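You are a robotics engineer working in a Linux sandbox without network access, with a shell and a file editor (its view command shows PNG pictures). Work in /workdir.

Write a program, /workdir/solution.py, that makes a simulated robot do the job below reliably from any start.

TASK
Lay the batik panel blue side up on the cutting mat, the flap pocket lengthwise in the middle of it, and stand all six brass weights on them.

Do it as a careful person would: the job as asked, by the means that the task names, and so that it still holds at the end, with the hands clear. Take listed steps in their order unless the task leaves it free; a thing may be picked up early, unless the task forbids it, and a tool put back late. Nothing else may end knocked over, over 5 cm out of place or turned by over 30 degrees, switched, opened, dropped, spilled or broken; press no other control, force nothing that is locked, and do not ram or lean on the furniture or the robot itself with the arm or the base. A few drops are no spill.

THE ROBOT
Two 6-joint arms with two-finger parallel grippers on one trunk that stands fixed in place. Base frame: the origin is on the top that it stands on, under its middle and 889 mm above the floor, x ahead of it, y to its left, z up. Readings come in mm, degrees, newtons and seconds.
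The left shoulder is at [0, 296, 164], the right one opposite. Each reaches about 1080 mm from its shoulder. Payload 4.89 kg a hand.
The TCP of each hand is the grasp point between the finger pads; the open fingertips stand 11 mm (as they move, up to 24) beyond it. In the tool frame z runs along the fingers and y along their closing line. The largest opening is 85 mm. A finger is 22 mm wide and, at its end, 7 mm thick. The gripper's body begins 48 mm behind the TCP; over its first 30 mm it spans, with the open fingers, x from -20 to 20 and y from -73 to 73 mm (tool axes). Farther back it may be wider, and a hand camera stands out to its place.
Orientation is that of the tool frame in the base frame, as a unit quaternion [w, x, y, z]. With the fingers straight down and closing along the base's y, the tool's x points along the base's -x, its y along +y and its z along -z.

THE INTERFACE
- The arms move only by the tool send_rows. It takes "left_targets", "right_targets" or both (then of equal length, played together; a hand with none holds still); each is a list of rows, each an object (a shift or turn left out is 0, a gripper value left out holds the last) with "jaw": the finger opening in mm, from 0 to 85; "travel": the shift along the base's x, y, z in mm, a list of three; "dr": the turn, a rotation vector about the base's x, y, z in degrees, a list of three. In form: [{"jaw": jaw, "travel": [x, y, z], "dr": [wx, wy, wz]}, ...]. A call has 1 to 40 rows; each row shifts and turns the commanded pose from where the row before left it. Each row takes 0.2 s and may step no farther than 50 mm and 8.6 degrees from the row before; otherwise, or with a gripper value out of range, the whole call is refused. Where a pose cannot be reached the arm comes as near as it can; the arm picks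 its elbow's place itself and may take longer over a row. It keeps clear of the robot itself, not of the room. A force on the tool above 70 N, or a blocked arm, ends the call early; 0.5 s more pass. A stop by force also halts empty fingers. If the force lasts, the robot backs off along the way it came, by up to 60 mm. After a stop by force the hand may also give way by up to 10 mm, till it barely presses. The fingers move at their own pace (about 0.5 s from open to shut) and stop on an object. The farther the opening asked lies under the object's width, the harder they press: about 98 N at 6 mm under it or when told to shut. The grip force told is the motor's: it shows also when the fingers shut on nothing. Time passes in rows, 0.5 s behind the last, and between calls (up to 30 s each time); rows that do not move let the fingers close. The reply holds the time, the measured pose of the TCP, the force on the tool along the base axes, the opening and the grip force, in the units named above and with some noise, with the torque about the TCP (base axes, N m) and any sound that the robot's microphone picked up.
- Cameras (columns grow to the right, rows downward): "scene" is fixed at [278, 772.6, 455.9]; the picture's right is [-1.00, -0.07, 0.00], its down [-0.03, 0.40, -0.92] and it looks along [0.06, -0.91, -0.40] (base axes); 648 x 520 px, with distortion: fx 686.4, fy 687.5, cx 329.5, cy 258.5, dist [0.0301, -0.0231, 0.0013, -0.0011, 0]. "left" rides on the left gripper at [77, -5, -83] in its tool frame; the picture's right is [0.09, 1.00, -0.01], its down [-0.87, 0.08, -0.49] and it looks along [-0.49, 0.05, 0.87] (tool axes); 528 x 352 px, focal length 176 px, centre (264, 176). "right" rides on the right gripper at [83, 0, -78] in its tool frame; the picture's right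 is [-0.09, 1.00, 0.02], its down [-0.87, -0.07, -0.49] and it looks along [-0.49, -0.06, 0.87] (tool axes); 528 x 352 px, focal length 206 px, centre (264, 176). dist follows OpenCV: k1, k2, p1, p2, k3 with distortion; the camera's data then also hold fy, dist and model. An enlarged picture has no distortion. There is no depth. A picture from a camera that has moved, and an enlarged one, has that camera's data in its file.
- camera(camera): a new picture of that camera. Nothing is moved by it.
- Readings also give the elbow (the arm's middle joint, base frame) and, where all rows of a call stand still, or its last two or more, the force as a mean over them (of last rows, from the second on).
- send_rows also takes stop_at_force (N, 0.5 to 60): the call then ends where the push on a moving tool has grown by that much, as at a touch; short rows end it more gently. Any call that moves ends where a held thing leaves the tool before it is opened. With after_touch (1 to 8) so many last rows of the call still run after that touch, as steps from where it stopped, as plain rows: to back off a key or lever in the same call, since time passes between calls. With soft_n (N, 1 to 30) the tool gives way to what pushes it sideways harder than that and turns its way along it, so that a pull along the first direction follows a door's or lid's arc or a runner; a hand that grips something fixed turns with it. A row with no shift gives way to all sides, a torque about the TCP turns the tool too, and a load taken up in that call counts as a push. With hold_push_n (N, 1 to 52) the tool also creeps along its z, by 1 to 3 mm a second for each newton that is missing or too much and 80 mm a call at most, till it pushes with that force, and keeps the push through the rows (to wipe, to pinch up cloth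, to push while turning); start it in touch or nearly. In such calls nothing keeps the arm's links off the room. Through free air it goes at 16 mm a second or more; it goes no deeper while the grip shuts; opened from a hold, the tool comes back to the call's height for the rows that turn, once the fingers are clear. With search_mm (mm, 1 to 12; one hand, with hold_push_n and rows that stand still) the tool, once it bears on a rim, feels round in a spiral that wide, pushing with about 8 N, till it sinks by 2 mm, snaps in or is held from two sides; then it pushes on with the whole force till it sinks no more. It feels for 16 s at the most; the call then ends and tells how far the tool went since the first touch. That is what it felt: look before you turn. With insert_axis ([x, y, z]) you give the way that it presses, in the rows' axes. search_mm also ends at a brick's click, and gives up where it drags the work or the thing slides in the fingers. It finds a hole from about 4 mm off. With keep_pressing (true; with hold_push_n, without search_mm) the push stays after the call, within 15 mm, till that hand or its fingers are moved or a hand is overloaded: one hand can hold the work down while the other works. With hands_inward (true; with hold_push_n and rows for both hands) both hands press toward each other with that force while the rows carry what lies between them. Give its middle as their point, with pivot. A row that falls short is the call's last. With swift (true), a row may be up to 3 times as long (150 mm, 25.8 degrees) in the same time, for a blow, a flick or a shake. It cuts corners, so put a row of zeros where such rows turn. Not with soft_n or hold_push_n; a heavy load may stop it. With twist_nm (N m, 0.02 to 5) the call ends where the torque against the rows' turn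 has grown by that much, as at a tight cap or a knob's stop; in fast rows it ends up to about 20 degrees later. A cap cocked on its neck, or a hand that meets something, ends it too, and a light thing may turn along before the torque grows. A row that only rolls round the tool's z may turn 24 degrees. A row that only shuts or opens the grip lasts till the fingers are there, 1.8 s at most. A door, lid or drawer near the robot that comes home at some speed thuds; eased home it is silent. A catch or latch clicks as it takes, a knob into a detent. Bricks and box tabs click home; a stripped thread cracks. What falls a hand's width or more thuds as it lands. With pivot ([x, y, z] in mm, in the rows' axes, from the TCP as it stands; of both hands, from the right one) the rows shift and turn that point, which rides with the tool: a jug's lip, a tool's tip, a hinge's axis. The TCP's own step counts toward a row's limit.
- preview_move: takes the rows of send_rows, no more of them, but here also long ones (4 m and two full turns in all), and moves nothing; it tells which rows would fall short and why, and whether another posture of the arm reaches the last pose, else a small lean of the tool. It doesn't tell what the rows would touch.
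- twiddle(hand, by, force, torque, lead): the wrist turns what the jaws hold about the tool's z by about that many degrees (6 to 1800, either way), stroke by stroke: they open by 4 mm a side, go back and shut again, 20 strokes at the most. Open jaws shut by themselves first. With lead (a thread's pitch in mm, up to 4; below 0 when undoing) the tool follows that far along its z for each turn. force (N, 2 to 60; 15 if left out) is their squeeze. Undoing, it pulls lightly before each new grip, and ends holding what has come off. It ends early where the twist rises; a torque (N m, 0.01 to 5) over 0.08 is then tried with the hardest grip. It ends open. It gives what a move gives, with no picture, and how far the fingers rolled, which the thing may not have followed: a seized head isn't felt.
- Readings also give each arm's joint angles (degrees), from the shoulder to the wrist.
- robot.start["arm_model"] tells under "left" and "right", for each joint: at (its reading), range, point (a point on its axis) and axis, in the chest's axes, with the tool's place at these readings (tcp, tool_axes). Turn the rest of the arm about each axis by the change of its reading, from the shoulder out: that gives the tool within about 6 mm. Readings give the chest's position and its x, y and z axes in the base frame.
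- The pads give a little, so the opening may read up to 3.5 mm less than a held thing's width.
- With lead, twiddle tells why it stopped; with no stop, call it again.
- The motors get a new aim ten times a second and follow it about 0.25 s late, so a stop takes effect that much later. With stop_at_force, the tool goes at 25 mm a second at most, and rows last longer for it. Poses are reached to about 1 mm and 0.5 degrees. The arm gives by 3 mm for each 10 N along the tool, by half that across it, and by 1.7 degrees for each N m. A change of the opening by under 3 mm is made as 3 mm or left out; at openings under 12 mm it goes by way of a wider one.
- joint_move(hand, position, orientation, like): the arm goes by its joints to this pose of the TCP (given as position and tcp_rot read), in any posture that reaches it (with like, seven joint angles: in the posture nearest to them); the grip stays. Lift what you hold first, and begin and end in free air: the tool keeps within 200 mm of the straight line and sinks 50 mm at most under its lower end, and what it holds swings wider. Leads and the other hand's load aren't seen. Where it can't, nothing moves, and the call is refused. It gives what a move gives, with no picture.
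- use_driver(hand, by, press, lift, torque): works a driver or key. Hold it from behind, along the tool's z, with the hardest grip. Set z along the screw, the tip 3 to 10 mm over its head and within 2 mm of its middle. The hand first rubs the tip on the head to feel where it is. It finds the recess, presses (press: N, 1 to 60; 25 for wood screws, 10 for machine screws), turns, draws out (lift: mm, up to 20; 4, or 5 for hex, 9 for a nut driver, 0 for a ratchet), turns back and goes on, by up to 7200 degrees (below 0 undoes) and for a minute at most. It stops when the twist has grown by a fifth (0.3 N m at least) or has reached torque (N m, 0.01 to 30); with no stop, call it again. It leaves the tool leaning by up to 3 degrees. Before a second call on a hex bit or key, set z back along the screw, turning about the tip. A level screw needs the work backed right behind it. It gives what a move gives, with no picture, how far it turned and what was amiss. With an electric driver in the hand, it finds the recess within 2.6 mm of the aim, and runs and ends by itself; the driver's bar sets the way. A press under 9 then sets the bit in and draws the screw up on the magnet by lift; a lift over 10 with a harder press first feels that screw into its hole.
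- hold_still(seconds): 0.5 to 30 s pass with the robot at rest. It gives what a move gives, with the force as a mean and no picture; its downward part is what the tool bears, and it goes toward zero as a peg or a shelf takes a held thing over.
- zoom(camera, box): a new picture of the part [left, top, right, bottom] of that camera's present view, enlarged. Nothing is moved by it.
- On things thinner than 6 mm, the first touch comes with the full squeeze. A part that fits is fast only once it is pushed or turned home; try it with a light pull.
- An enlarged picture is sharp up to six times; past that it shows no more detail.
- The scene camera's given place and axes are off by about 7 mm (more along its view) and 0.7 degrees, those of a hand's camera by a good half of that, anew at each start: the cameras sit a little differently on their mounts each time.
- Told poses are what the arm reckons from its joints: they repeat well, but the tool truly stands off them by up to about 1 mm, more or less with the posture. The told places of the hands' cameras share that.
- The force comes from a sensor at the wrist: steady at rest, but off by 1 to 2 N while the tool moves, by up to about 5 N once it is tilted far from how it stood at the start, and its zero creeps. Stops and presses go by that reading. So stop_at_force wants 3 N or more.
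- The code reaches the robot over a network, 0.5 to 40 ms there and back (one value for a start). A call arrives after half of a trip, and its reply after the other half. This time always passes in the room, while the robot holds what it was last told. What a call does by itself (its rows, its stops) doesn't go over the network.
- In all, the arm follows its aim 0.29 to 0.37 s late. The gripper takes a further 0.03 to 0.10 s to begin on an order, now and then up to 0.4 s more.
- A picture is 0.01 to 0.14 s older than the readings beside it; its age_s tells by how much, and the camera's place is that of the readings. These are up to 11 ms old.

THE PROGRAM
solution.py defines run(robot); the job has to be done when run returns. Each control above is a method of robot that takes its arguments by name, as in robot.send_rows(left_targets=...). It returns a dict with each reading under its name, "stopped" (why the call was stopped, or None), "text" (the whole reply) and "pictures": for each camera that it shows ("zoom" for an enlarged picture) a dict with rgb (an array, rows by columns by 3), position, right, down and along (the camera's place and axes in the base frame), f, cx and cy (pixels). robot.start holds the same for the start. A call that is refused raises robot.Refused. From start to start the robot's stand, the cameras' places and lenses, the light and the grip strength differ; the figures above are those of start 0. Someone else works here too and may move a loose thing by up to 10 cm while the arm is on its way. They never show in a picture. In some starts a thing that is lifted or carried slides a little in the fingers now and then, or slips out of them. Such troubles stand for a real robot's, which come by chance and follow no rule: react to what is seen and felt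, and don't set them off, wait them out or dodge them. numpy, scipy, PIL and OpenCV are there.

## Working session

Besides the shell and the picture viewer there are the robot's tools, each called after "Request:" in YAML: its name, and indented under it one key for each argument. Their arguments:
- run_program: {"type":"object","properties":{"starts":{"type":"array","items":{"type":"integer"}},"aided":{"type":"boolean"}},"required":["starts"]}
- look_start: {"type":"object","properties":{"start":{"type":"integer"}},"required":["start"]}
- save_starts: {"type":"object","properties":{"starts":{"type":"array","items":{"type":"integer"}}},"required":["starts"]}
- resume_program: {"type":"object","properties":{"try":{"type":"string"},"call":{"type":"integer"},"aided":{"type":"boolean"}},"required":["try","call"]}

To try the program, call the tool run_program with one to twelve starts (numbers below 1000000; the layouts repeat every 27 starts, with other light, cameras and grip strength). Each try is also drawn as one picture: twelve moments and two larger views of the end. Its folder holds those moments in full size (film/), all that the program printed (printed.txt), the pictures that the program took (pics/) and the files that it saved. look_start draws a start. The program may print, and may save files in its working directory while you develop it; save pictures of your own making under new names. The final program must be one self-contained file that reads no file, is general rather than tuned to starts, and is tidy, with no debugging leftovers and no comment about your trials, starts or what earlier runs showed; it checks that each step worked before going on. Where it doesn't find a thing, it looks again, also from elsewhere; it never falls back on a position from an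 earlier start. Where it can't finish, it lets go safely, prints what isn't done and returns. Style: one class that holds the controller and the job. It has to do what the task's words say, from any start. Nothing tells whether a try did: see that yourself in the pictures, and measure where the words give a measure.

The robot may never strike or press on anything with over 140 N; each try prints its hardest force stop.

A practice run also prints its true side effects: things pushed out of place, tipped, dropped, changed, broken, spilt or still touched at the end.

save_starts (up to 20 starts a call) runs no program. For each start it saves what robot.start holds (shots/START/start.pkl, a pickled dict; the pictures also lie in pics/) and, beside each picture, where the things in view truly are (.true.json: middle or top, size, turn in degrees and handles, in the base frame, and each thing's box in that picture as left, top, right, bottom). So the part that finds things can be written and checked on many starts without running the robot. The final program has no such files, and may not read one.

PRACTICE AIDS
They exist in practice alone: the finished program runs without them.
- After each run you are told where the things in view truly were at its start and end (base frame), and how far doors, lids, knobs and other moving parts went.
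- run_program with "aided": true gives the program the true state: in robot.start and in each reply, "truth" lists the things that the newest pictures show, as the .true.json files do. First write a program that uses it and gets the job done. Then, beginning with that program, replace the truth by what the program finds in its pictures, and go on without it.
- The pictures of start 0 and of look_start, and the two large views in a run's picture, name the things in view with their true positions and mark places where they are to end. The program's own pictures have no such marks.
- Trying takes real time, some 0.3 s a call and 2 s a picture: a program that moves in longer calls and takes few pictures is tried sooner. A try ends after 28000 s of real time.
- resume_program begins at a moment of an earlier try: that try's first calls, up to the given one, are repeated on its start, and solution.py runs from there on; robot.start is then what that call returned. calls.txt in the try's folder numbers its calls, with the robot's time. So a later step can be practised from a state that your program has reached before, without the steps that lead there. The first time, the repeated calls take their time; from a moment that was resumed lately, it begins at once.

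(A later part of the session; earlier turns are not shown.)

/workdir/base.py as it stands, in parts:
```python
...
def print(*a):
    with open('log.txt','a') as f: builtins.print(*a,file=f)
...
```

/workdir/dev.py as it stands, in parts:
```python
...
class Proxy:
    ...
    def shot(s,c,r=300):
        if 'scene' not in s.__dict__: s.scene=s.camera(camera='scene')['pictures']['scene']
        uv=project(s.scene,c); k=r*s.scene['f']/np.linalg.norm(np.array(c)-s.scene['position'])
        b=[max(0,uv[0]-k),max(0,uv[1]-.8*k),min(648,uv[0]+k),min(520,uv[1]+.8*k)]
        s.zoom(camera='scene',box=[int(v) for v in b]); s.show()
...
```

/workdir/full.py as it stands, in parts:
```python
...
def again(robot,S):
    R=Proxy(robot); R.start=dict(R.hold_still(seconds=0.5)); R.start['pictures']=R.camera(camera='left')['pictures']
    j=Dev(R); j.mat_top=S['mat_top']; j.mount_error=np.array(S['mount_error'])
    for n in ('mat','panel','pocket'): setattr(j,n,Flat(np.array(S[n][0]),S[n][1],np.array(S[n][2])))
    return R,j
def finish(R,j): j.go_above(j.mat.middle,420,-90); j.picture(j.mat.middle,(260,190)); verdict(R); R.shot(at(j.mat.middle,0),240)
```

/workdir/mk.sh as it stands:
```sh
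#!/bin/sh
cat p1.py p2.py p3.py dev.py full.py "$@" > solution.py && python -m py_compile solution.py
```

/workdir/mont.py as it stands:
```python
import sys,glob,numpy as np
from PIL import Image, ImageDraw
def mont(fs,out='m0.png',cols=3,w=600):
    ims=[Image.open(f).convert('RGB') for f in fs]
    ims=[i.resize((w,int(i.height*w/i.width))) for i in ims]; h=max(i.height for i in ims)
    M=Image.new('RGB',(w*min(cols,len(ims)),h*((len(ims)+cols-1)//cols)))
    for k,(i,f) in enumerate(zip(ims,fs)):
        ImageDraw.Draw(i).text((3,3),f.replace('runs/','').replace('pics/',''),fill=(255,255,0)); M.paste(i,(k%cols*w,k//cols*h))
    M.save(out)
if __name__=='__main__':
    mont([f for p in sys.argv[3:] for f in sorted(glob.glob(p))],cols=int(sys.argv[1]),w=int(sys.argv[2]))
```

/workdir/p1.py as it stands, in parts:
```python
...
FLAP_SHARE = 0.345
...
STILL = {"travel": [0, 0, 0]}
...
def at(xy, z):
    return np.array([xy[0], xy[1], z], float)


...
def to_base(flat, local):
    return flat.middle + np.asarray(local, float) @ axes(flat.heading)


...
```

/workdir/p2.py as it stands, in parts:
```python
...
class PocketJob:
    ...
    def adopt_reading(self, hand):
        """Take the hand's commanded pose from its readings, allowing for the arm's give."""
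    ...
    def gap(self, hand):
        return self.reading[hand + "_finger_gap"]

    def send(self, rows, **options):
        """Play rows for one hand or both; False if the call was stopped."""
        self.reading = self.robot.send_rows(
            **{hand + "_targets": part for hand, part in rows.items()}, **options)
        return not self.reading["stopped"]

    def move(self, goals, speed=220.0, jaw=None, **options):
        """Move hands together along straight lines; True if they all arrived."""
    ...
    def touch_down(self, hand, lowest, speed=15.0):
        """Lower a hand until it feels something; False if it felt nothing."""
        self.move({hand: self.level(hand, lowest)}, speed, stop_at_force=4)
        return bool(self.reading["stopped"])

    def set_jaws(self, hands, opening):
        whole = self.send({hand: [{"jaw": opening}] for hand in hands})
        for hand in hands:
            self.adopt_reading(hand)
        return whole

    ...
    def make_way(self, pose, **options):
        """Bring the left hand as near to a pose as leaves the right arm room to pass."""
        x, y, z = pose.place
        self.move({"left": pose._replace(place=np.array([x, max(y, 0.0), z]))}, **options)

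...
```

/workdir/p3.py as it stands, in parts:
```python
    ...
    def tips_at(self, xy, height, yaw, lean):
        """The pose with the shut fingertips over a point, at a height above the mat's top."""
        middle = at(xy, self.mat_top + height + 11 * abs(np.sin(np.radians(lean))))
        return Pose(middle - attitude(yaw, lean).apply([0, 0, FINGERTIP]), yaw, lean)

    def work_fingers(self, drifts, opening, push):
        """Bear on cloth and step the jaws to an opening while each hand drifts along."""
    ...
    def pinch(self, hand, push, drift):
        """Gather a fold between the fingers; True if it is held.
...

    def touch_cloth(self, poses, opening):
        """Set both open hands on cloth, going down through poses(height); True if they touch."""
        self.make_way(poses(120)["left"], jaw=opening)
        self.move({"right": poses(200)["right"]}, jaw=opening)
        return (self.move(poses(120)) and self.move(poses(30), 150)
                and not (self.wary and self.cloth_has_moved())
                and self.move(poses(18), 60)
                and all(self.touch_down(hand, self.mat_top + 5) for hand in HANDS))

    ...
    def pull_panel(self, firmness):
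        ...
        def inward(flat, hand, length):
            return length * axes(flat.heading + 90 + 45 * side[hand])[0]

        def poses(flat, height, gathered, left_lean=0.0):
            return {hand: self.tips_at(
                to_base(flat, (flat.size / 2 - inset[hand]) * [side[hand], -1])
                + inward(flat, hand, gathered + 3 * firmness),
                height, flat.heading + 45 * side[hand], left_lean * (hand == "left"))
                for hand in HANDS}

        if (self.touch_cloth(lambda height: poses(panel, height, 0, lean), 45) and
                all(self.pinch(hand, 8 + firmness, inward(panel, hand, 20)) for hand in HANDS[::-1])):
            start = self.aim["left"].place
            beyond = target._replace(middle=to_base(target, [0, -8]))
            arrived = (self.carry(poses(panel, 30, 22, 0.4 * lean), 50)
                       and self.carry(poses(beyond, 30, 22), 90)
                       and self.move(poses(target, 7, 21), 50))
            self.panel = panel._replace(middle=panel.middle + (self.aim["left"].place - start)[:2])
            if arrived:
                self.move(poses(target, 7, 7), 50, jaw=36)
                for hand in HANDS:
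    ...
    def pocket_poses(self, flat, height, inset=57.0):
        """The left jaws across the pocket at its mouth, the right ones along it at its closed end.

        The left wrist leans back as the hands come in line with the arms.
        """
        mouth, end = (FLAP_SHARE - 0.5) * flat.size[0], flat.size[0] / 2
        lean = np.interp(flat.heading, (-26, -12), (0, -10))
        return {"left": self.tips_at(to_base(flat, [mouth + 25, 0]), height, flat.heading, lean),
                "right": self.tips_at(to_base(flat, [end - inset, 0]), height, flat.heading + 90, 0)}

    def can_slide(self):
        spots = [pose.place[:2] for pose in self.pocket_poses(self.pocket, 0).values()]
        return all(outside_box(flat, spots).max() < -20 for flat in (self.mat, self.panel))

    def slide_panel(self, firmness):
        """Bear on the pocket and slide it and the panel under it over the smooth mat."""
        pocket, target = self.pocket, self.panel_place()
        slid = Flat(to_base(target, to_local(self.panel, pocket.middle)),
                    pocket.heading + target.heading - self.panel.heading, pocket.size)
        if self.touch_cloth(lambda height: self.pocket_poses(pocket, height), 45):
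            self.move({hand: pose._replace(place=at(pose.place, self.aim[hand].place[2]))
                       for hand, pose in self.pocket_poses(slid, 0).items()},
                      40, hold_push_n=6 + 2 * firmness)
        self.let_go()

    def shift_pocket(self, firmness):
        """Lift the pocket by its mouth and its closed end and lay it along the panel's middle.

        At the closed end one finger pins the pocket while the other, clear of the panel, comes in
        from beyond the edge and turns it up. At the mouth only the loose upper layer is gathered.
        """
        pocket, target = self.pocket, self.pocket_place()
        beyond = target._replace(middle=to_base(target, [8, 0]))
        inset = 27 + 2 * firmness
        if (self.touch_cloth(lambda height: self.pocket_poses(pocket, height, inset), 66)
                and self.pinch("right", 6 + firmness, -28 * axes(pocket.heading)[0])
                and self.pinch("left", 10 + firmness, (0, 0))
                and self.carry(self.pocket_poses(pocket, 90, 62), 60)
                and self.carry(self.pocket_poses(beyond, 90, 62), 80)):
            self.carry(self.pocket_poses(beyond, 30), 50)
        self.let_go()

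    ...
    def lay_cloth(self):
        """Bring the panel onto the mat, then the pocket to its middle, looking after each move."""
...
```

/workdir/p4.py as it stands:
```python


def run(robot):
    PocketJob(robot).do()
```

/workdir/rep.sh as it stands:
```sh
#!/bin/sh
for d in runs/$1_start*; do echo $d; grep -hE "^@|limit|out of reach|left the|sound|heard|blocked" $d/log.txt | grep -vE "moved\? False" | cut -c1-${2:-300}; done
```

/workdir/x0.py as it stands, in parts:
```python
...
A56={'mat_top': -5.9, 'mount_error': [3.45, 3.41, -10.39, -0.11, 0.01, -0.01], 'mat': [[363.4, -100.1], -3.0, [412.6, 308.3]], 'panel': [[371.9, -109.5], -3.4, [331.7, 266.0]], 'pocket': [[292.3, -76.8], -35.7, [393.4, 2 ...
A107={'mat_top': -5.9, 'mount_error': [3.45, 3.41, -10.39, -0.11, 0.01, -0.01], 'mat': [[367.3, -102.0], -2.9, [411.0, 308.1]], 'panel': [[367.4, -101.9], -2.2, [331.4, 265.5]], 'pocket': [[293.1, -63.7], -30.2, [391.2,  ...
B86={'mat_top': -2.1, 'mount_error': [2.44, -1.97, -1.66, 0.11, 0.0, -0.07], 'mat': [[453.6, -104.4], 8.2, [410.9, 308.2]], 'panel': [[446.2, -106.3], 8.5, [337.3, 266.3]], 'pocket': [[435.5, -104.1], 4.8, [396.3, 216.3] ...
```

View /workdir/m0.png

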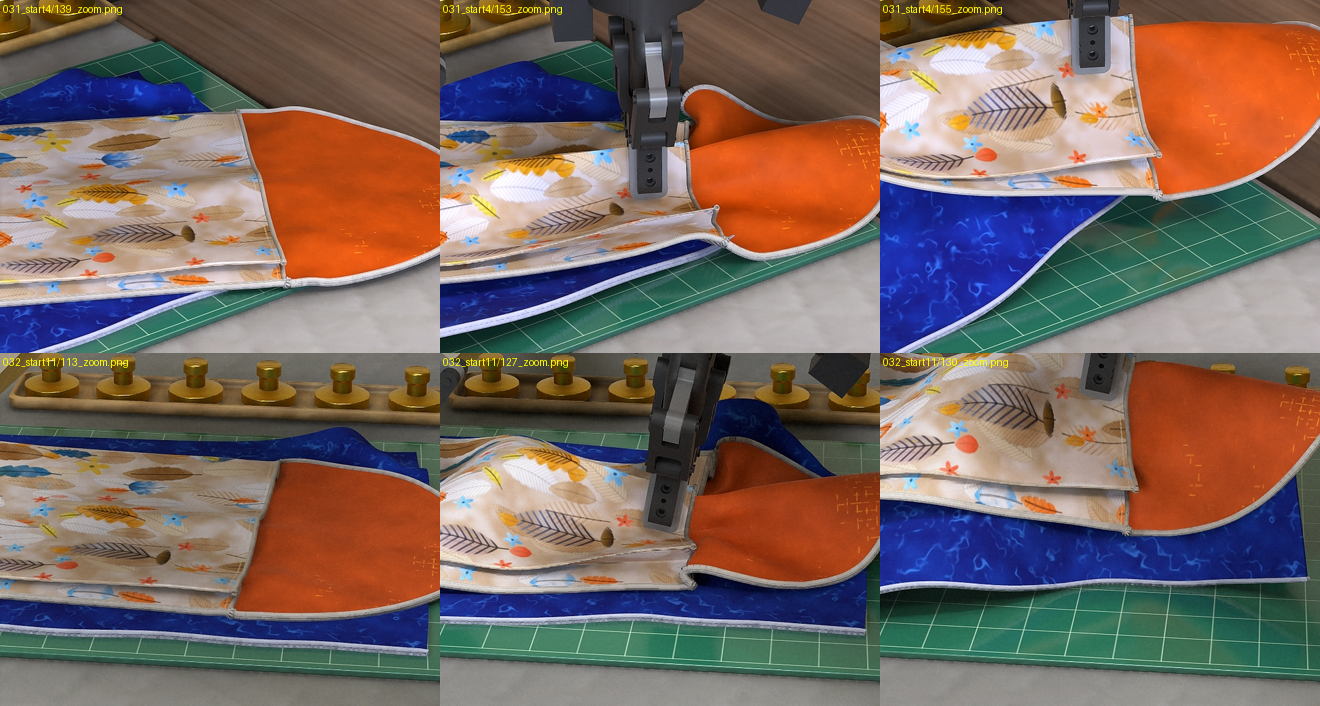

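```bash
cd /workdir && cat > x1.py <<'EOF'
def run(robot):
    t=robot.start['t']; S=B86 if robot.start['left_position'][0]>360 else A56 if t<120 else A107
    R,j=again(robot,S); P=j.pocket; h='left'; mouth=(FLAP_SHARE-0.5)*P.size[0]
    pose=lambda a,b,z:{h:j.tips_at(to_base(P,[mouth+a,b]),z,P.heading,0)}
    j.move(pose(25,0,100))
    top=lambda:[int(R.T[n]['top_z']-round(j.mat_top)) for n in ('panel','pocket')]
    for a,b,jaw,push in ((25,0,40,5),(25,-8,40,10),(25,-8,52,5),(25,-8,66,10),(25,8,66,10),(45,0,52,16),(25,-16,66,10),(8,0,52,10)):
        j.move(pose(a,b,22),80,jaw=jaw); j.touch_down(h,j.mat_top+5,25)
        j.work_fingers({h:(0,0)},10,push); t1=top()
        ease = j.reading[h + "_position"][2] + 2.5 - j.aim[h].place[2]
        j.send({h: [{"travel": [0, 0, float(ease)]}, STILL, STILL,{'jaw':0}]}); j.adopt_reading(h); t2=top(); g=j.gap(h),j.reading['left_finger_force']
        j.move(pose(a,b,30),60); t3=top(); g2=j.gap(h)
        j.move(pose(a,b,9),60); j.set_jaws([h],70); j.move(pose(a,b,40),80)
        print((a,b,jaw,push),t1,t2,g,'lifted',t3,g2,'after',top(),np.int32(R.T['pocket']['centre'][:2]))
EOF
./mk.sh x0.py x1.py
```

```text
(no output)
```

Request:
resume_program:
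  try: "runs/028_start4"
  call: 107
  aided: true

```text
start 4: the program ran to its end; ended at 290 s after 67 calls; force stops 0; side effects: none; picture: runs/033_start4/film.png
truly, at the start (base frame, mm): batik panel middle [412.0, 235.0, -8.0], its own corners [[256.0, 380.0, -9.0], [232.0, 109.0, -8.0], [575.0, 95.0, -8.0], [595.0, 357.0, -8.0]], 100% lying open; flap pocket middle [363.0, 244.0, -5.0], its own corners [[265.0, 416.0, -8.0], [168.0, 274.0, -8.0], [422.0, 83.0, -6.0], [534.0, 247.0, -5.0]], 100% lying open; brass pattern weight middle [180.0, -321.0, 9.0], turned 163.0 degrees; brass pattern weight middle [233.0, -322.0, 9.0], turned -91.0 degrees; brass pattern weight middle [286.0, -323.0, 9.0], turned -91.0 degrees; brass pattern weight middle [339.0, -325.0, 9.0], turned -91.0 degrees; brass pattern weight middle [392.0, -326.0, 9.0], turned -91.0 degrees; brass pattern weight middle [445.0, -327.0, 9.0], turned -91.0 degrees; green cutting mat middle [362.0, -98.0, -8.0], turned -93.0 degrees; small spray bottle middle [314.0, -520.0, 103.0], turned -71.0 degrees; wooden weight tray middle [313.0, -324.0, -5.0], turned -91.0 degrees
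truly, at the end (base frame, mm): batik panel middle [347.0, -95.0, -4.0], its own corners [[190.0, 48.0, -4.0], [178.0, -209.0, -4.0], [511.0, -232.0, -4.0], [527.0, 28.0, -4.0]], 100% lying open; flap pocket middle [302.0, -82.0, 0.0], its own corners [[181.0, 75.0, -5.0], [105.0, -79.0, -8.0], [381.0, -233.0, -2.0], [470.0, -55.0, -1.0]], 100% lying open; brass pattern weight middle [180.0, -321.0, 9.0], turned 163.0 degrees; brass pattern weight middle [233.0, -322.0, 9.0], turned -91.0 degrees; brass pattern weight middle [286.0, -323.0, 9.0], turned -91.0 degrees; brass pattern weight middle [339.0, -325.0, 9.0], turned -91.0 degrees; brass pattern weight middle [392.0, -326.0, 9.0], turned -91.0 degrees; brass pattern weight middle [445.0, -327.0, 9.0], turned -91.0 degrees; green cutting mat middle [366.0, -100.0, -8.0], turned -93.0 degrees; wooden weight tray middle [313.0, -324.0, -5.0], turned -91.0 degrees; small spray bottle middle [314.0, -520.0, 103.0], turned -71.0 degrees
(25, 0, 40, 5) [16, 31] [16, 30] (4.0, 74.7) lifted [16, 48] 4.0 after [15, 17] [319 -78]
(25, -8, 40, 10) [16, 25] [16, 30] (4.0, 74.9) lifted [16, 45] 4.0 after [15, 17] [314 -84]
(25, -8, 52, 5) [16, 31] [16, 33] (4.0, 74.9) lifted [16, 52] 4.0 after [15, 17] [312 -83]
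(25, -8, 66, 10) [30, 40] [31, 42] (6.8, 50.1) lifted [52, 61] 6.4 after [15, 19] [309 -84]
(25, 8, 66, 10) [32, 41] [33, 43] (6.4, 43.2) lifted [51, 62] 6.4 after [15, 17] [307 -78]
(45, 0, 52, 16) [42, 73] [42, 70] (10.8, 66.2) lifted [57, 75] 10.8 after [15, 17] [305 -77]
(25, -16, 66, 10) [34, 61] [37, 64] (7.6, 74.5) lifted [50, 65] 6.0 after [15, 18] [302 -79]
(8, 0, 52, 10) [24, 44] [16, 42] (3.6, 74.3) lifted [20, 54] 3.6 after [15, 17] [302 -82]
```

Request:
resume_program:
  try: "runs/028_start11"
  call: 86
  aided: true

```text
start 11: the program ran to its end; ended at 250 s after 67 calls; force stops 0; side effects: none; picture: runs/034_start11/film.png
truly, at the start (base frame, mm): batik panel middle [451.0, 240.0, -5.0], its own corners [[273.0, 357.0, -5.0], [294.0, 86.0, -5.0], [635.0, 128.0, -5.0], [611.0, 390.0, -5.0]], 100% lying open; flap pocket middle [401.0, 240.0, -1.0], its own corners [[276.0, 394.0, -5.0], [204.0, 238.0, -5.0], [486.0, 92.0, -3.0], [570.0, 272.0, -1.0]], 100% lying open; brass pattern weight middle [314.0, -347.0, 12.0], turned 91.0 degrees; brass pattern weight middle [367.0, -340.0, 12.0], turned -82.0 degrees; brass pattern weight middle [419.0, -332.0, 12.0], turned -82.0 degrees; brass pattern weight middle [471.0, -324.0, 12.0], turned -82.0 degrees; brass pattern weight middle [524.0, -317.0, 12.0], turned -82.0 degrees; brass pattern weight middle [576.0, -309.0, 12.0], turned -82.0 degrees; green cutting mat middle [453.0, -105.0, -4.0], turned -82.0 degrees; wooden weight tray middle [445.0, -328.0, -1.0], turned -82.0 degrees; small spray bottle middle [212.0, -531.0, 106.0], turned -34.0 degrees
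truly, at the end (base frame, mm): batik panel middle [434.0, -119.0, 0.0], its own corners [[251.0, -11.0, -1.0], [295.0, -274.0, -1.0], [624.0, -219.0, 2.0], [584.0, 41.0, -1.0]], 100% lying open; flap pocket middle [460.0, -109.0, 4.0], its own corners [[275.0, -40.0, 2.0], [292.0, -210.0, 6.0], [607.0, -196.0, 4.0], [590.0, 1.0, 1.0]], 100% lying open; brass pattern weight middle [314.0, -347.0, 12.0], turned 91.0 degrees; brass pattern weight middle [367.0, -340.0, 12.0], turned -82.0 degrees; brass pattern weight middle [419.0, -332.0, 12.0], turned -82.0 degrees; brass pattern weight middle [471.0, -324.0, 12.0], turned -82.0 degrees; brass pattern weight middle [524.0, -317.0, 12.0], turned -82.0 degrees; brass pattern weight middle [576.0, -309.0, 12.0], turned -82.0 degrees; green cutting mat middle [453.0, -105.0, -4.0], turned -82.0 degrees; wooden weight tray middle [445.0, -328.0, -1.0], turned -82.0 degrees; small spray bottle middle [212.0, -531.0, 106.0], turned -34.0 degrees
(25, 0, 40, 5) [17, 27] [17, 30] (4.3, 37.8) lifted [17, 47] 4.3 after [17, 17] [ 473 -101]
(25, -8, 40, 10) [17, 25] [17, 30] (4.8, 28.3) lifted [16, 47] 4.3 after [16, 17] [ 472 -107]
(25, -8, 52, 5) [18, 40] [18, 44] (4.3, 32.3) lifted [17, 56] 4.3 after [16, 17] [ 470 -107]
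(25, -8, 66, 10) [54, 46] [62, 51] (6.8, 23.4) lifted [47, 60] 6.8 after [19, 17] [ 468 -109]
(25, 8, 66, 10) [35, 45] [38, 46] (6.8, 23.7) lifted [41, 61] 6.8 after [17, 17] [ 465 -108]
(45, 0, 52, 16) [61, 90] [53, 82] (10.8, 37.8) lifted [18, 77] 4.3 after [17, 17] [ 462 -105]
(25, -16, 66, 10) [50, 49] [56, 43] (7.9, 34.9) lifted [55, 57] 7.2 after [19, 18] [ 461 -105]
(8, 0, 52, 10) [26, 38] [25, 37] (12.0, 38.0) lifted [20, 52] 12.0 after [18, 17] [ 460 -109]
```

```bash
cd /workdir && python - <<'EOF'
s=open('p3.py').read()
s=s.replace('''    def touch_cloth(self, poses, opening):''','''    def touch_cloth(self, poses, right_opening=45):''')
s=s.replace('''        self.make_way(poses(120)["left"], jaw=opening)
        self.move({"right": poses(200)["right"]}, jaw=opening)
''','''        self.make_way(poses(120)["left"], jaw=45)
        self.move({"right": poses(200)["right"]}, jaw=right_opening)
''')
s=s.replace("poses(panel, height, 0, lean), 45) and","poses(panel, height, 0, lean)) and").replace("self.pocket_poses(pocket, height), 45):","self.pocket_poses(pocket, height)):")
s=s.replace('''self.pinch("left", 10 + firmness, (0, 0))''','''self.pinch("left", 7 + firmness, (0, 0))''')
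s=s.replace('''        from beyond the edge and turns it up. At the mouth only the loose upper layer is gathered.
''','''        from beyond the edge and turns it up. At the mouth a narrow pinch gathers only the loose
        upper layer; a wider one would take the panel too.
''')
open('p3.py','w').write(s)
EOF
cat > x1.py <<'EOF'
def run(robot):
    t=robot.start['t']; S=B86 if robot.start['left_position'][0]>360 else A56 if t<120 else A107
    R,j=again(robot,S); j.count=5
    c=j.carry
    def carry(*a,**k):
        r=c(*a,**k); R.shot(at(j.mat.middle,30),260); return r
    j.carry=carry
    try: j.lay_cloth()
    except RuntimeError as e: print(e)
    finish(R,j)
EOF
./mk.sh x0.py x1.py
```

```text
(no output)
```

Request:
resume_program:
  try: "runs/028_start4"
  call: 107
  aided: true

```text
start 4: the program ran to its end; ended at 244 s after 45 calls; force stops 0; side effects: none; picture: runs/035_start4/film.png
truly, at the start (base frame, mm): batik panel middle [412.0, 235.0, -8.0], its own corners [[256.0, 380.0, -9.0], [232.0, 109.0, -8.0], [575.0, 95.0, -8.0], [595.0, 357.0, -8.0]], 100% lying open; flap pocket middle [363.0, 244.0, -5.0], its own corners [[265.0, 416.0, -8.0], [168.0, 274.0, -8.0], [422.0, 83.0, -6.0], [534.0, 247.0, -5.0]], 100% lying open; brass pattern weight middle [180.0, -321.0, 9.0], turned 163.0 degrees; brass pattern weight middle [233.0, -322.0, 9.0], turned -91.0 degrees; brass pattern weight middle [286.0, -323.0, 9.0], turned -91.0 degrees; brass pattern weight middle [339.0, -325.0, 9.0], turned -91.0 degrees; brass pattern weight middle [392.0, -326.0, 9.0], turned -91.0 degrees; brass pattern weight middle [445.0, -327.0, 9.0], turned -91.0 degrees; green cutting mat middle [362.0, -98.0, -8.0], turned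 -93.0 degrees; small spray bottle middle [314.0, -520.0, 103.0], turned -71.0 degrees; wooden weight tray middle [313.0, -324.0, -5.0], turned -91.0 degrees
truly, at the end (base frame, mm): batik panel middle [368.0, -100.0, -4.0], its own corners [[211.0, 43.0, -4.0], [199.0, -216.0, -4.0], [532.0, -238.0, -3.0], [549.0, 23.0, -4.0]], 100% lying open; flap pocket middle [372.0, -102.0, 0.0], its own corners [[197.0, -13.0, 0.0], [193.0, -184.0, 8.0], [509.0, -205.0, 3.0], [514.0, -7.0, -2.0]], 100% lying open; brass pattern weight middle [180.0, -321.0, 9.0], turned 163.0 degrees; brass pattern weight middle [233.0, -322.0, 9.0], turned -91.0 degrees; brass pattern weight middle [286.0, -323.0, 9.0], turned -91.0 degrees; brass pattern weight middle [339.0, -325.0, 9.0], turned -91.0 degrees; brass pattern weight middle [392.0, -326.0, 9.0], turned -91.0 degrees; brass pattern weight middle [445.0, -327.0, 9.0], turned -91.0 degrees; green cutting mat middle [369.0, -101.0, -8.0], turned -93.0 degrees; wooden weight tray middle [313.0, -324.0, -5.0], turned -91.0 degrees; small spray bottle middle [314.0, -520.0, 103.0], turned -71.0 degrees
```

Request:
resume_program:
  try: "runs/028_start11"
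  call: 86
  aided: true

```text
start 11: the program ran to its end; ended at 202 s after 45 calls; force stops 0; side effects: none; picture: runs/036_start11/film.png
truly, at the start (base frame, mm): batik panel middle [451.0, 240.0, -5.0], its own corners [[273.0, 357.0, -5.0], [294.0, 86.0, -5.0], [635.0, 128.0, -5.0], [611.0, 390.0, -5.0]], 100% lying open; flap pocket middle [401.0, 240.0, -1.0], its own corners [[276.0, 394.0, -5.0], [204.0, 238.0, -5.0], [486.0, 92.0, -3.0], [570.0, 272.0, -1.0]], 100% lying open; brass pattern weight middle [314.0, -347.0, 12.0], turned 91.0 degrees; brass pattern weight middle [367.0, -340.0, 12.0], turned -82.0 degrees; brass pattern weight middle [419.0, -332.0, 12.0], turned -82.0 degrees; brass pattern weight middle [471.0, -324.0, 12.0], turned -82.0 degrees; brass pattern weight middle [524.0, -317.0, 12.0], turned -82.0 degrees; brass pattern weight middle [576.0, -309.0, 12.0], turned -82.0 degrees; green cutting mat middle [453.0, -105.0, -4.0], turned -82.0 degrees; wooden weight tray middle [445.0, -328.0, -1.0], turned -82.0 degrees; small spray bottle middle [212.0, -531.0, 106.0], turned -34.0 degrees
truly, at the end (base frame, mm): batik panel middle [440.0, -106.0, 0.0], its own corners [[258.0, 4.0, -1.0], [297.0, -261.0, -1.0], [628.0, -209.0, 1.0], [593.0, 51.0, -1.0]], 100% lying open; flap pocket middle [443.0, -107.0, 4.0], its own corners [[253.0, -51.0, 1.0], [282.0, -220.0, 11.0], [596.0, -183.0, 5.0], [564.0, 13.0, 2.0]], 100% lying open; brass pattern weight middle [314.0, -347.0, 12.0], turned 91.0 degrees; brass pattern weight middle [367.0, -340.0, 12.0], turned -82.0 degrees; brass pattern weight middle [419.0, -332.0, 12.0], turned -82.0 degrees; brass pattern weight middle [471.0, -324.0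, 12.0], turned -82.0 degrees; brass pattern weight middle [524.0, -317.0, 12.0], turned -82.0 degrees; brass pattern weight middle [576.0, -309.0, 12.0], turned -82.0 degrees; green cutting mat middle [453.0, -105.0, -4.0], turned -82.0 degrees; wooden weight tray middle [445.0, -328.0, -1.0], turned -82.0 degrees; small spray bottle middle [212.0, -531.0, 106.0], turned -34.0 degrees
```

```bash
cd /workdir && ./rep.sh 035 110; ./rep.sh 036 110; python mont.py 3 440 $(ls runs/035_start4/pics/*zoom.png | tail -6 | sed -n '1,2p;6p') $(ls runs/036_start11/pics/*zoom.png | tail -6 | sed -n '1,2p;6p')
```

```text
runs/035_start4
@ see 8 panel [ 0.4 -0.8] 0.8 [332.2 265.5] pocket [-75.5  35.5] -28.0 [392.  219.1]
@ shift_pocket 0
@ pinch 19 right True 4.0 55.1 (15.0, 1.0) (47.0, 1.0)
@ pinch 21 left True 4.0 74.3 (16.0, 1.0) (47.0, 0.97)
@ see 41 panel [ 2.9 -0.6] 0.1 [336.9 266.7] pocket [-35.3  -2. ] 1.5 [397.4 219.1]
@ VERDICT overhang -19.0 pocket [ 4.1 -1.7] 2.2 open 1.0 1.0 tops 13.0 19.0 W [(-173, -232, 1, 0), (-120, -229
runs/036_start11
@ see 8 panel [-6.7 -0.8] 0.2 [337.3 266.4] pocket [-10.3   3.8] -3.6 [396.3 216.4]
@ shift_pocket 0
@ pinch 19 right True 2.9 26.1 (17.0, 1.0) (33.0, 1.0)
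@ pinch 21 left True 4.8 25.7 (18.0, 1.0) (38.0, 0.98)
@ see 41 panel [-10.8  -0.2] 0.2 [335.3 266.3] pocket [-38.2  -1.8] 1.0 [394.  216.7]
@ VERDICT overhang -20.0 pocket [ 2.8 -1.4] 0.7 open 1.0 1.0 tops 14.0 19.0 W [(-160, -219, 0, 0), (-106, -220
```

View /workdir/m0.png

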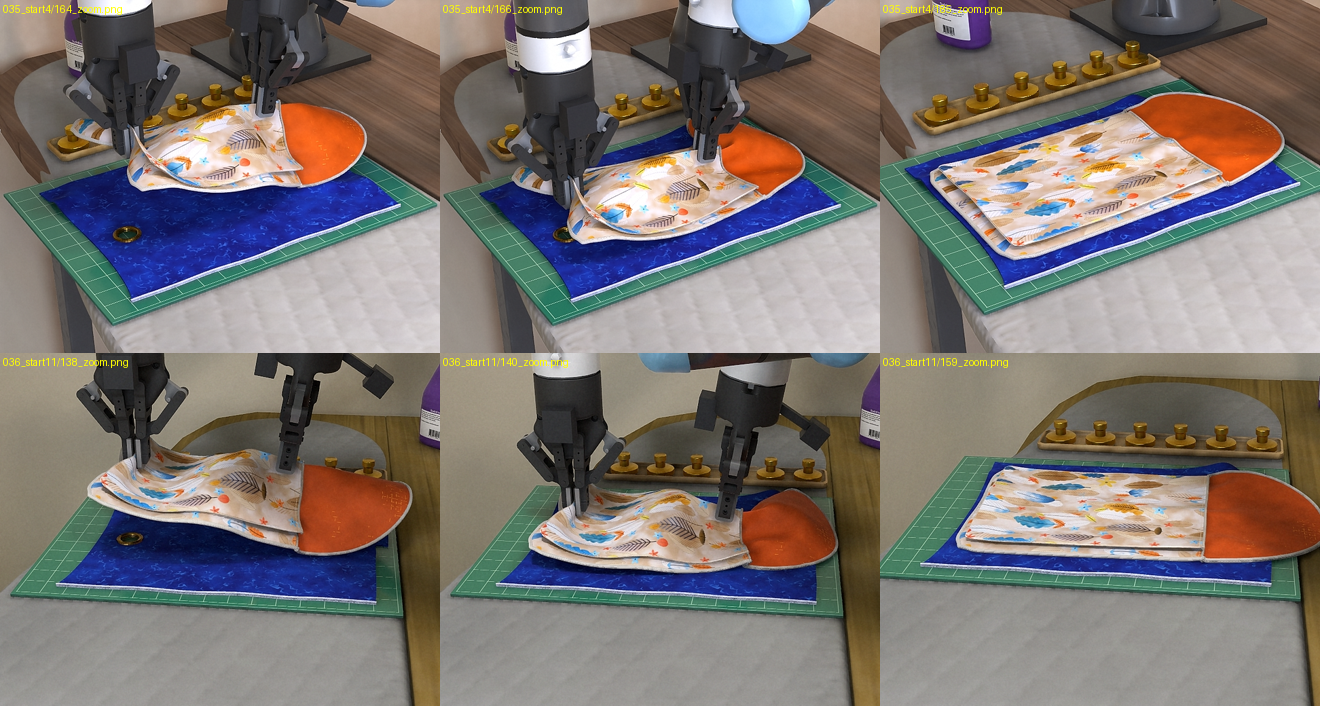

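```bash
cd /workdir && python - <<'EOF'
s=open('p3.py').read()
old=s[s.index('        if (self.touch_cloth(lambda height: poses(panel'):s.index('            start = self.aim["left"].place')]
s=s.replace(old,'''        if (self.touch_cloth(lambda height: poses(panel, height, 0, lean))
                and self.pinch("right", 8 + firmness, inward(panel, "right", 20))
                and self.pinch("left", 8 + firmness, inward(panel, "left", 20))):
''')
old=s[s.index('        mouth, end = (FLAP_SHARE'):s.index('    def can_slide(')]
s=s.replace(old,'''        mouth = to_base(flat, [(FLAP_SHARE - 0.5) * flat.size[0] + 25, 0])
        end = to_base(flat, [flat.size[0] / 2 - inset, 0])
        lean = np.interp(flat.heading, (-26, -12), (0, -10))
        return {"left": self.tips_at(mouth, height, flat.heading, lean),
                "right": self.tips_at(end, height, flat.heading + 90, 0)}

''')
open('p3.py','w').write(s)
EOF
cat p1.py p2.py p3.py p4.py > solution.py && python -m py_compile solution.py && awk 'length>100{print FILENAME": "FNR": "length}' solution.py; python -m pyflakes solution.py 2>&1 | head; grep -nE "truth|open\(|pickle|LOG" solution.py; wc -l solution.py
```

```text
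python3.13: No module named pyflakes
783 solution.py
```

Request:
run_program:
  starts: [14,15,16,20,22,24]

```text
start 14: the program ran to its end; ended at 268 s after 179 calls; force stops 0; side effects: none; picture: runs/037_start14/film.png
truly, at the start (base frame, mm): batik panel middle [515.0, 229.0, -7.0], its own corners [[389.0, 400.0, -7.0], [315.0, 139.0, -7.0], [649.0, 60.0, -7.0], [718.0, 314.0, -7.0]], 100% lying open; flap pocket middle [469.0, 247.0, -4.0], its own corners [[404.0, 434.0, -7.0], [283.0, 313.0, -7.0], [496.0, 78.0, -5.0], [637.0, 218.0, -4.0]], 100% lying open; brass pattern weight middle [183.0, -274.0, 10.0], turned 78.0 degrees; brass pattern weight middle [235.0, -285.0, 10.0], turned -102.0 degrees; brass pattern weight middle [287.0, -296.0, 10.0], turned -102.0 degrees; brass pattern weight middle [339.0, -307.0, 10.0], turned -102.0 degrees; brass pattern weight middle [391.0, -318.0, 10.0], turned -102.0 degrees; brass pattern weight middle [443.0, -329.0, 10.0], turned -102.0 degrees; green cutting mat middle [409.0, -79.0, -6.0], turned -104.0 degrees; small spray bottle middle [267.0, -474.0, 104.0], turned -24.0 degrees; wooden weight tray middle [313.0, -302.0, -3.0], turned -102.0 degrees
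truly, at the end (base frame, mm): batik panel middle [401.0, -81.0, -3.0], its own corners [[272.0, 88.0, -3.0], [205.0, -172.0, -3.0], [536.0, -248.0, 0.0], [602.0, 6.0, -3.0]], 100% lying open; flap pocket middle [405.0, -80.0, 0.0], its own corners [[251.0, 44.0, -2.0], [212.0, -123.0, 3.0], [518.0, -209.0, 3.0], [563.0, -16.0, 0.0]], 100% lying open; brass pattern weight middle [238.0, -156.0, 13.0], turned 76.0 degrees; brass pattern weight middle [289.0, 54.0, 14.0], turned -102.0 degrees; brass pattern weight middle [363.0, -125.0, 15.0], turned -102.0 degrees; brass pattern weight middle [386.0, -26.0, 15.0], turned -103.0 degrees; brass pattern weight middle [486.0, -154.0, 15.0], turned -103.0 degrees; brass pattern weight middle [509.0, -53.0, 15.0], turned -103.0 degrees; green cutting mat middle [409.0, -79.0, -6.0], turned -104.0 degrees; wooden weight tray middle [313.0, -302.0, -3.0], turned -102.0 degrees; small spray bottle middle [267.0, -474.0, 104.0], turned -24.0 degrees
truly, parts that move: iron heat dial turns from 0 (shut) to 270 (open) degrees: 270 at the start, 270 to 270 on the way, 270 at the end
Done: the panel lies on the mat, the pocket on it, and six weights on them.

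start 15: the program ran to its end; ended at 277 s after 179 calls; force stops 0; side effects: none; picture: runs/037_start15/film.png
truly, at the start (base frame, mm): batik panel middle [473.0, 256.0, -6.0], its own corners [[310.0, 394.0, -7.0], [298.0, 122.0, -6.0], [642.0, 123.0, -6.0], [650.0, 386.0, -6.0]], 100% lying open; flap pocket middle [423.0, 263.0, -3.0], its own corners [[318.0, 430.0, -6.0], [227.0, 284.0, -6.0], [489.0, 105.0, -4.0], [594.0, 273.0, -3.0]], 100% lying open; brass pattern weight middle [265.0, -310.0, 11.0], turned -122.0 degrees; brass pattern weight middle [318.0, -309.0, 11.0], turned -89.0 degrees; brass pattern weight middle [371.0, -308.0, 11.0], turned -89.0 degrees; brass pattern weight middle [424.0, -306.0, 11.0], turned -89.0 degrees; brass pattern weight middle [477.0, -305.0, 11.0], turned -89.0 degrees; brass pattern weight middle [530.0, -304.0, 11.0], turned -89.0 degrees; green cutting mat middle [433.0, -86.0, -6.0], turned -89.0 degrees; wooden weight tray middle [398.0, -307.0, -3.0], turned -89.0 degrees
truly, at the end (base frame, mm): batik panel middle [436.0, -88.0, -2.0], its own corners [[267.0, 40.0, -2.0], [273.0, -229.0, -2.0], [612.0, -212.0, 2.0], [606.0, 51.0, -2.0]], 100% lying open; flap pocket middle [439.0, -87.0, 1.0], its own corners [[258.0, -8.0, -1.0], [264.0, -180.0, 2.0], [582.0, -181.0, 2.0], [575.0, 17.0, 0.0]], 100% lying open; brass pattern weight middle [302.0, -204.0, 14.0], turned -122.0 degrees; brass pattern weight middle [294.0, 10.0, 14.0], turned -88.0 degrees; brass pattern weight middle [413.0, -143.0, 16.0], turned -87.0 degrees; brass pattern weight middle [408.0, -41.0, 16.0], turned -87.0 degrees; brass pattern weight middle [538.0, -139.0, 16.0], turned -88.0 degrees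; brass pattern weight middle [533.0, -35.0, 16.0], turned -86.0 degrees; green cutting mat middle [433.0, -86.0, -6.0], turned -89.0 degrees; wooden weight tray middle [398.0, -307.0, -3.0], turned -89.0 degrees
truly, parts that move: iron heat dial turns from 0 (shut) to 270 (open) degrees: 270 at the start, 270 to 270 on the way, 270 at the end
Done: the panel lies on the mat, the pocket on it, and six weights on them.

start 16: the program ran to its end; ended at 259 s after 177 calls; force stops 0; side effects: none; picture: runs/037_start16/film.png
truly, at the start (base frame, mm): batik panel middle [482.0, 227.0, -1.0], its own corners [[336.0, 381.0, -2.0], [293.0, 113.0, -1.0], [635.0, 75.0, -1.0], [673.0, 335.0, -1.0]], 100% lying open; flap pocket middle [434.0, 239.0, 2.0], its own corners [[347.0, 417.0, -1.0], [241.0, 282.0, -1.0], [481.0, 74.0, 1.0], [604.0, 230.0, 2.0]], 100% lying open; brass pattern weight middle [212.0, -313.0, 16.0], turned 40.0 degrees; brass pattern weight middle [265.0, -317.0, 16.0], turned -95.0 degrees; brass pattern weight middle [318.0, -322.0, 16.0], turned -95.0 degrees; brass pattern weight middle [370.0, -327.0, 16.0], turned -95.0 degrees; brass pattern weight middle [423.0, -332.0, 16.0], turned -95.0 degrees; brass pattern weight middle [476.0, -336.0, 16.0], turned -95.0 degrees; green cutting mat middle [412.0, -108.0, -1.0], turned -93.0 degrees; small spray bottle middle [283.0, -472.0, 110.0], turned -156.0 degrees; wooden weight tray middle [344.0, -324.0, 2.0], turned -95.0 degrees
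truly, at the end (base frame, mm): batik panel middle [420.0, -113.0, 3.0], its own corners [[266.0, 34.0, 3.0], [245.0, -234.0, 3.0], [581.0, -255.0, 5.0], [605.0, 6.0, 3.0]], 100% lying open; flap pocket middle [428.0, -113.0, 6.0], its own corners [[255.0, -16.0, 4.0], [245.0, -187.0, 8.0], [561.0, -220.0, 8.0], [573.0, -22.0, 5.0]], 100% lying open; brass pattern weight middle [274.0, -215.0, 19.0], turned 40.0 degrees; brass pattern weight middle [289.0, 3.0, 19.0], turned -95.0 degrees; brass pattern weight middle [395.0, -166.0, 21.0], turned -94.0 degrees; brass pattern weight middle [402.0, -61.0, 21.0], turned -94.0 degrees; brass pattern weight middle [523.0, -173.0, 21.0], turned -94.0 degrees; brass pattern weight middle [529.0, -69.0, 21.0], turned -95.0 degrees; green cutting mat middle [412.0, -108.0, -1.0], turned -93.0 degrees; wooden weight tray middle [344.0, -325.0, 2.0], turned -95.0 degrees; small spray bottle middle [283.0, -472.0, 110.0], turned -156.0 degrees
Done: the panel lies on the mat, the pocket on it, and six weights on them.

start 20: the program ran to its end; ended at 265 s after 179 calls; force stops 0; side effects: none; picture: runs/037_start20/film.png
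truly, at the start (base frame, mm): batik panel middle [472.0, 231.0, -8.0], its own corners [[329.0, 388.0, -8.0], [282.0, 121.0, -8.0], [622.0, 76.0, -8.0], [665.0, 336.0, -8.0]], 100% lying open; flap pocket middle [424.0, 244.0, -5.0], its own corners [[341.0, 423.0, -8.0], [232.0, 291.0, -8.0], [468.0, 78.0, -6.0], [595.0, 232.0, -5.0]], 100% lying open; brass pattern weight middle [192.0, -303.0, 9.0], turned -53.0 degrees; brass pattern weight middle [245.0, -309.0, 9.0], turned -96.0 degrees; brass pattern weight middle [298.0, -315.0, 9.0], turned -96.0 degrees; brass pattern weight middle [350.0, -321.0, 9.0], turned -96.0 degrees; brass pattern weight middle [403.0, -326.0, 9.0], turned -96.0 degrees; brass pattern weight middle [456.0, -332.0, 9.0], turned -96.0 degrees; green cutting mat middle [393.0, -98.0, -7.0], turned -95.0 degrees; small spray bottle middle [257.0, -523.0, 103.0], turned -117.0 degrees; wooden weight tray middle [324.0, -318.0, -4.0], turned -96.0 degrees
truly, at the end (base frame, mm): batik panel middle [401.0, -102.0, -4.0], its own corners [[250.0, 48.0, -4.0], [220.0, -220.0, -3.0], [558.0, -247.0, -2.0], [587.0, 13.0, -4.0]], 100% lying open; flap pocket middle [402.0, -101.0, -1.0], its own corners [[233.0, 2.0, -2.0], [216.0, -169.0, 0.0], [530.0, -213.0, 2.0], [550.0, -15.0, -1.0]], 100% lying open; brass pattern weight middle [252.0, -196.0, 13.0], turned -54.0 degrees; brass pattern weight middle [272.0, 18.0, 13.0], turned -97.0 degrees; brass pattern weight middle [367.0, -150.0, 14.0], turned -95.0 degrees; brass pattern weight middle [377.0, -47.0, 14.0], turned -95.0 degrees; brass pattern weight middle [493.0, -160.0, 14.0], turned -95.0 degrees; brass pattern weight middle [504.0, -56.0, 14.0], turned -95.0 degrees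; green cutting mat middle [393.0, -98.0, -7.0], turned -95.0 degrees; wooden weight tray middle [324.0, -318.0, -4.0], turned -96.0 degrees; small spray bottle middle [257.0, -523.0, 103.0], turned -117.0 degrees
Done: the panel lies on the mat, the pocket on it, and six weights on them.

start 22: the program ran to its end; ended at 257 s after 179 calls; force stops 0; side effects: none; picture: runs/037_start22/film.png
truly, at the start (base frame, mm): batik panel middle [479.0, 257.0, -1.0], its own corners [[318.0, 396.0, -1.0], [304.0, 125.0, -1.0], [647.0, 122.0, -1.0], [658.0, 385.0, -1.0]], 100% lying open; flap pocket middle [430.0, 264.0, 3.0], its own corners [[326.0, 432.0, -1.0], [234.0, 288.0, -1.0], [494.0, 106.0, 1.0], [601.0, 273.0, 3.0]], 100% lying open; brass pattern weight middle [267.0, -307.0, 16.0], turned -27.0 degrees; brass pattern weight middle [320.0, -306.0, 16.0], turned -89.0 degrees; brass pattern weight middle [373.0, -305.0, 16.0], turned -89.0 degrees; brass pattern weight middle [426.0, -305.0, 16.0], turned -89.0 degrees; brass pattern weight middle [479.0, -304.0, 16.0], turned -89.0 degrees; brass pattern weight middle [532.0, -303.0, 16.0], turned -89.0 degrees; green cutting mat middle [439.0, -88.0, 0.0], turned -89.0 degrees; small spray bottle middle [345.0, -500.0, 110.0], turned 31.0 degrees; wooden weight tray middle [399.0, -305.0, 3.0], turned -89.0 degrees
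truly, at the end (base frame, mm): batik panel middle [430.0, -90.0, 3.0], its own corners [[260.0, 39.0, 3.0], [268.0, -230.0, 3.0], [605.0, -214.0, 4.0], [600.0, 49.0, 3.0]], 100% lying open; flap pocket middle [431.0, -88.0, 6.0], its own corners [[249.0, -10.0, 4.0], [257.0, -182.0, 8.0], [574.0, -181.0, 6.0], [566.0, 17.0, 6.0]], 100% lying open; brass pattern weight middle [287.0, 10.0, 20.0], turned -27.0 degrees; brass pattern weight middle [294.0, -205.0, 20.0], turned -89.0 degrees; brass pattern weight middle [403.0, -142.0, 22.0], turned -88.0 degrees; brass pattern weight middle [398.0, -40.0, 21.0], turned -88.0 degrees; brass pattern weight middle [528.0, -138.0, 22.0], turned -88.0 degrees; brass pattern weight middle [524.0, -35.0, 21.0], turned -88.0 degrees; green cutting mat middle [439.0, -88.0, 0.0], turned -89.0 degrees; wooden weight tray middle [399.0, -305.0, 3.0], turned -89.0 degrees; small spray bottle middle [345.0, -500.0, 110.0], turned 31.0 degrees
truly, parts that move: iron heat dial turns from 0 (shut) to 270 (open) degrees: 270 at the start, 270 to 270 on the way, 270 at the end
Done: the panel lies on the mat, the pocket on it, and six weights on them.

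start 24: the program ran to its end; ended at 281 s after 185 calls; force stops 0; side effects: none; picture: runs/037_start24/film.png
truly, at the start (base frame, mm): batik panel middle [441.0, 280.0, -1.0], its own corners [[289.0, 428.0, -1.0], [258.0, 159.0, -1.0], [600.0, 135.0, -1.0], [627.0, 396.0, -1.0]], 100% lying open; flap pocket middle [393.0, 290.0, 3.0], its own corners [[299.0, 464.0, -1.0], [198.0, 325.0, -1.0], [447.0, 128.0, 1.0], [564.0, 288.0, 3.0]], 100% lying open; brass pattern weight middle [194.0, -270.0, 16.0], turned 175.0 degrees; brass pattern weight middle [247.0, -273.0, 16.0], turned -93.0 degrees; brass pattern weight middle [300.0, -275.0, 16.0], turned -93.0 degrees; brass pattern weight middle [353.0, -278.0, 16.0], turned -93.0 degrees; brass pattern weight middle [406.0, -280.0, 16.0], turned -93.0 degrees; brass pattern weight middle [459.0, -283.0, 16.0], turned -93.0 degrees; green cutting mat middle [389.0, -53.0, 0.0], turned -93.0 degrees; wooden weight tray middle [326.0, -277.0, 3.0], turned -93.0 degrees
truly, at the end (base frame, mm): batik panel middle [388.0, -57.0, 3.0], its own corners [[230.0, 85.0, 3.0], [216.0, -179.0, 4.0], [553.0, -195.0, 6.0], [569.0, 67.0, 3.0]], 100% lying open; flap pocket middle [394.0, -56.0, 7.0], its own corners [[220.0, 39.0, 5.0], [212.0, -132.0, 12.0], [528.0, -162.0, 9.0], [538.0, 36.0, 6.0]], 100% lying open; brass pattern weight middle [246.0, -162.0, 20.0], turned 176.0 degrees; brass pattern weight middle [256.0, 55.0, 20.0], turned -93.0 degrees; brass pattern weight middle [362.0, -107.0, 22.0], turned -95.0 degrees; brass pattern weight middle [368.0, -3.0, 22.0], turned -94.0 degrees; brass pattern weight middle [490.0, -114.0, 22.0], turned -94.0 degrees; brass pattern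 weight middle [495.0, -10.0, 22.0], turned -93.0 degrees; green cutting mat middle [389.0, -53.0, 0.0], turned -93.0 degrees; wooden weight tray middle [326.0, -277.0, 3.0], turned -93.0 degrees
Done: the panel lies on the mat, the pocket on it, and six weights on them.
```

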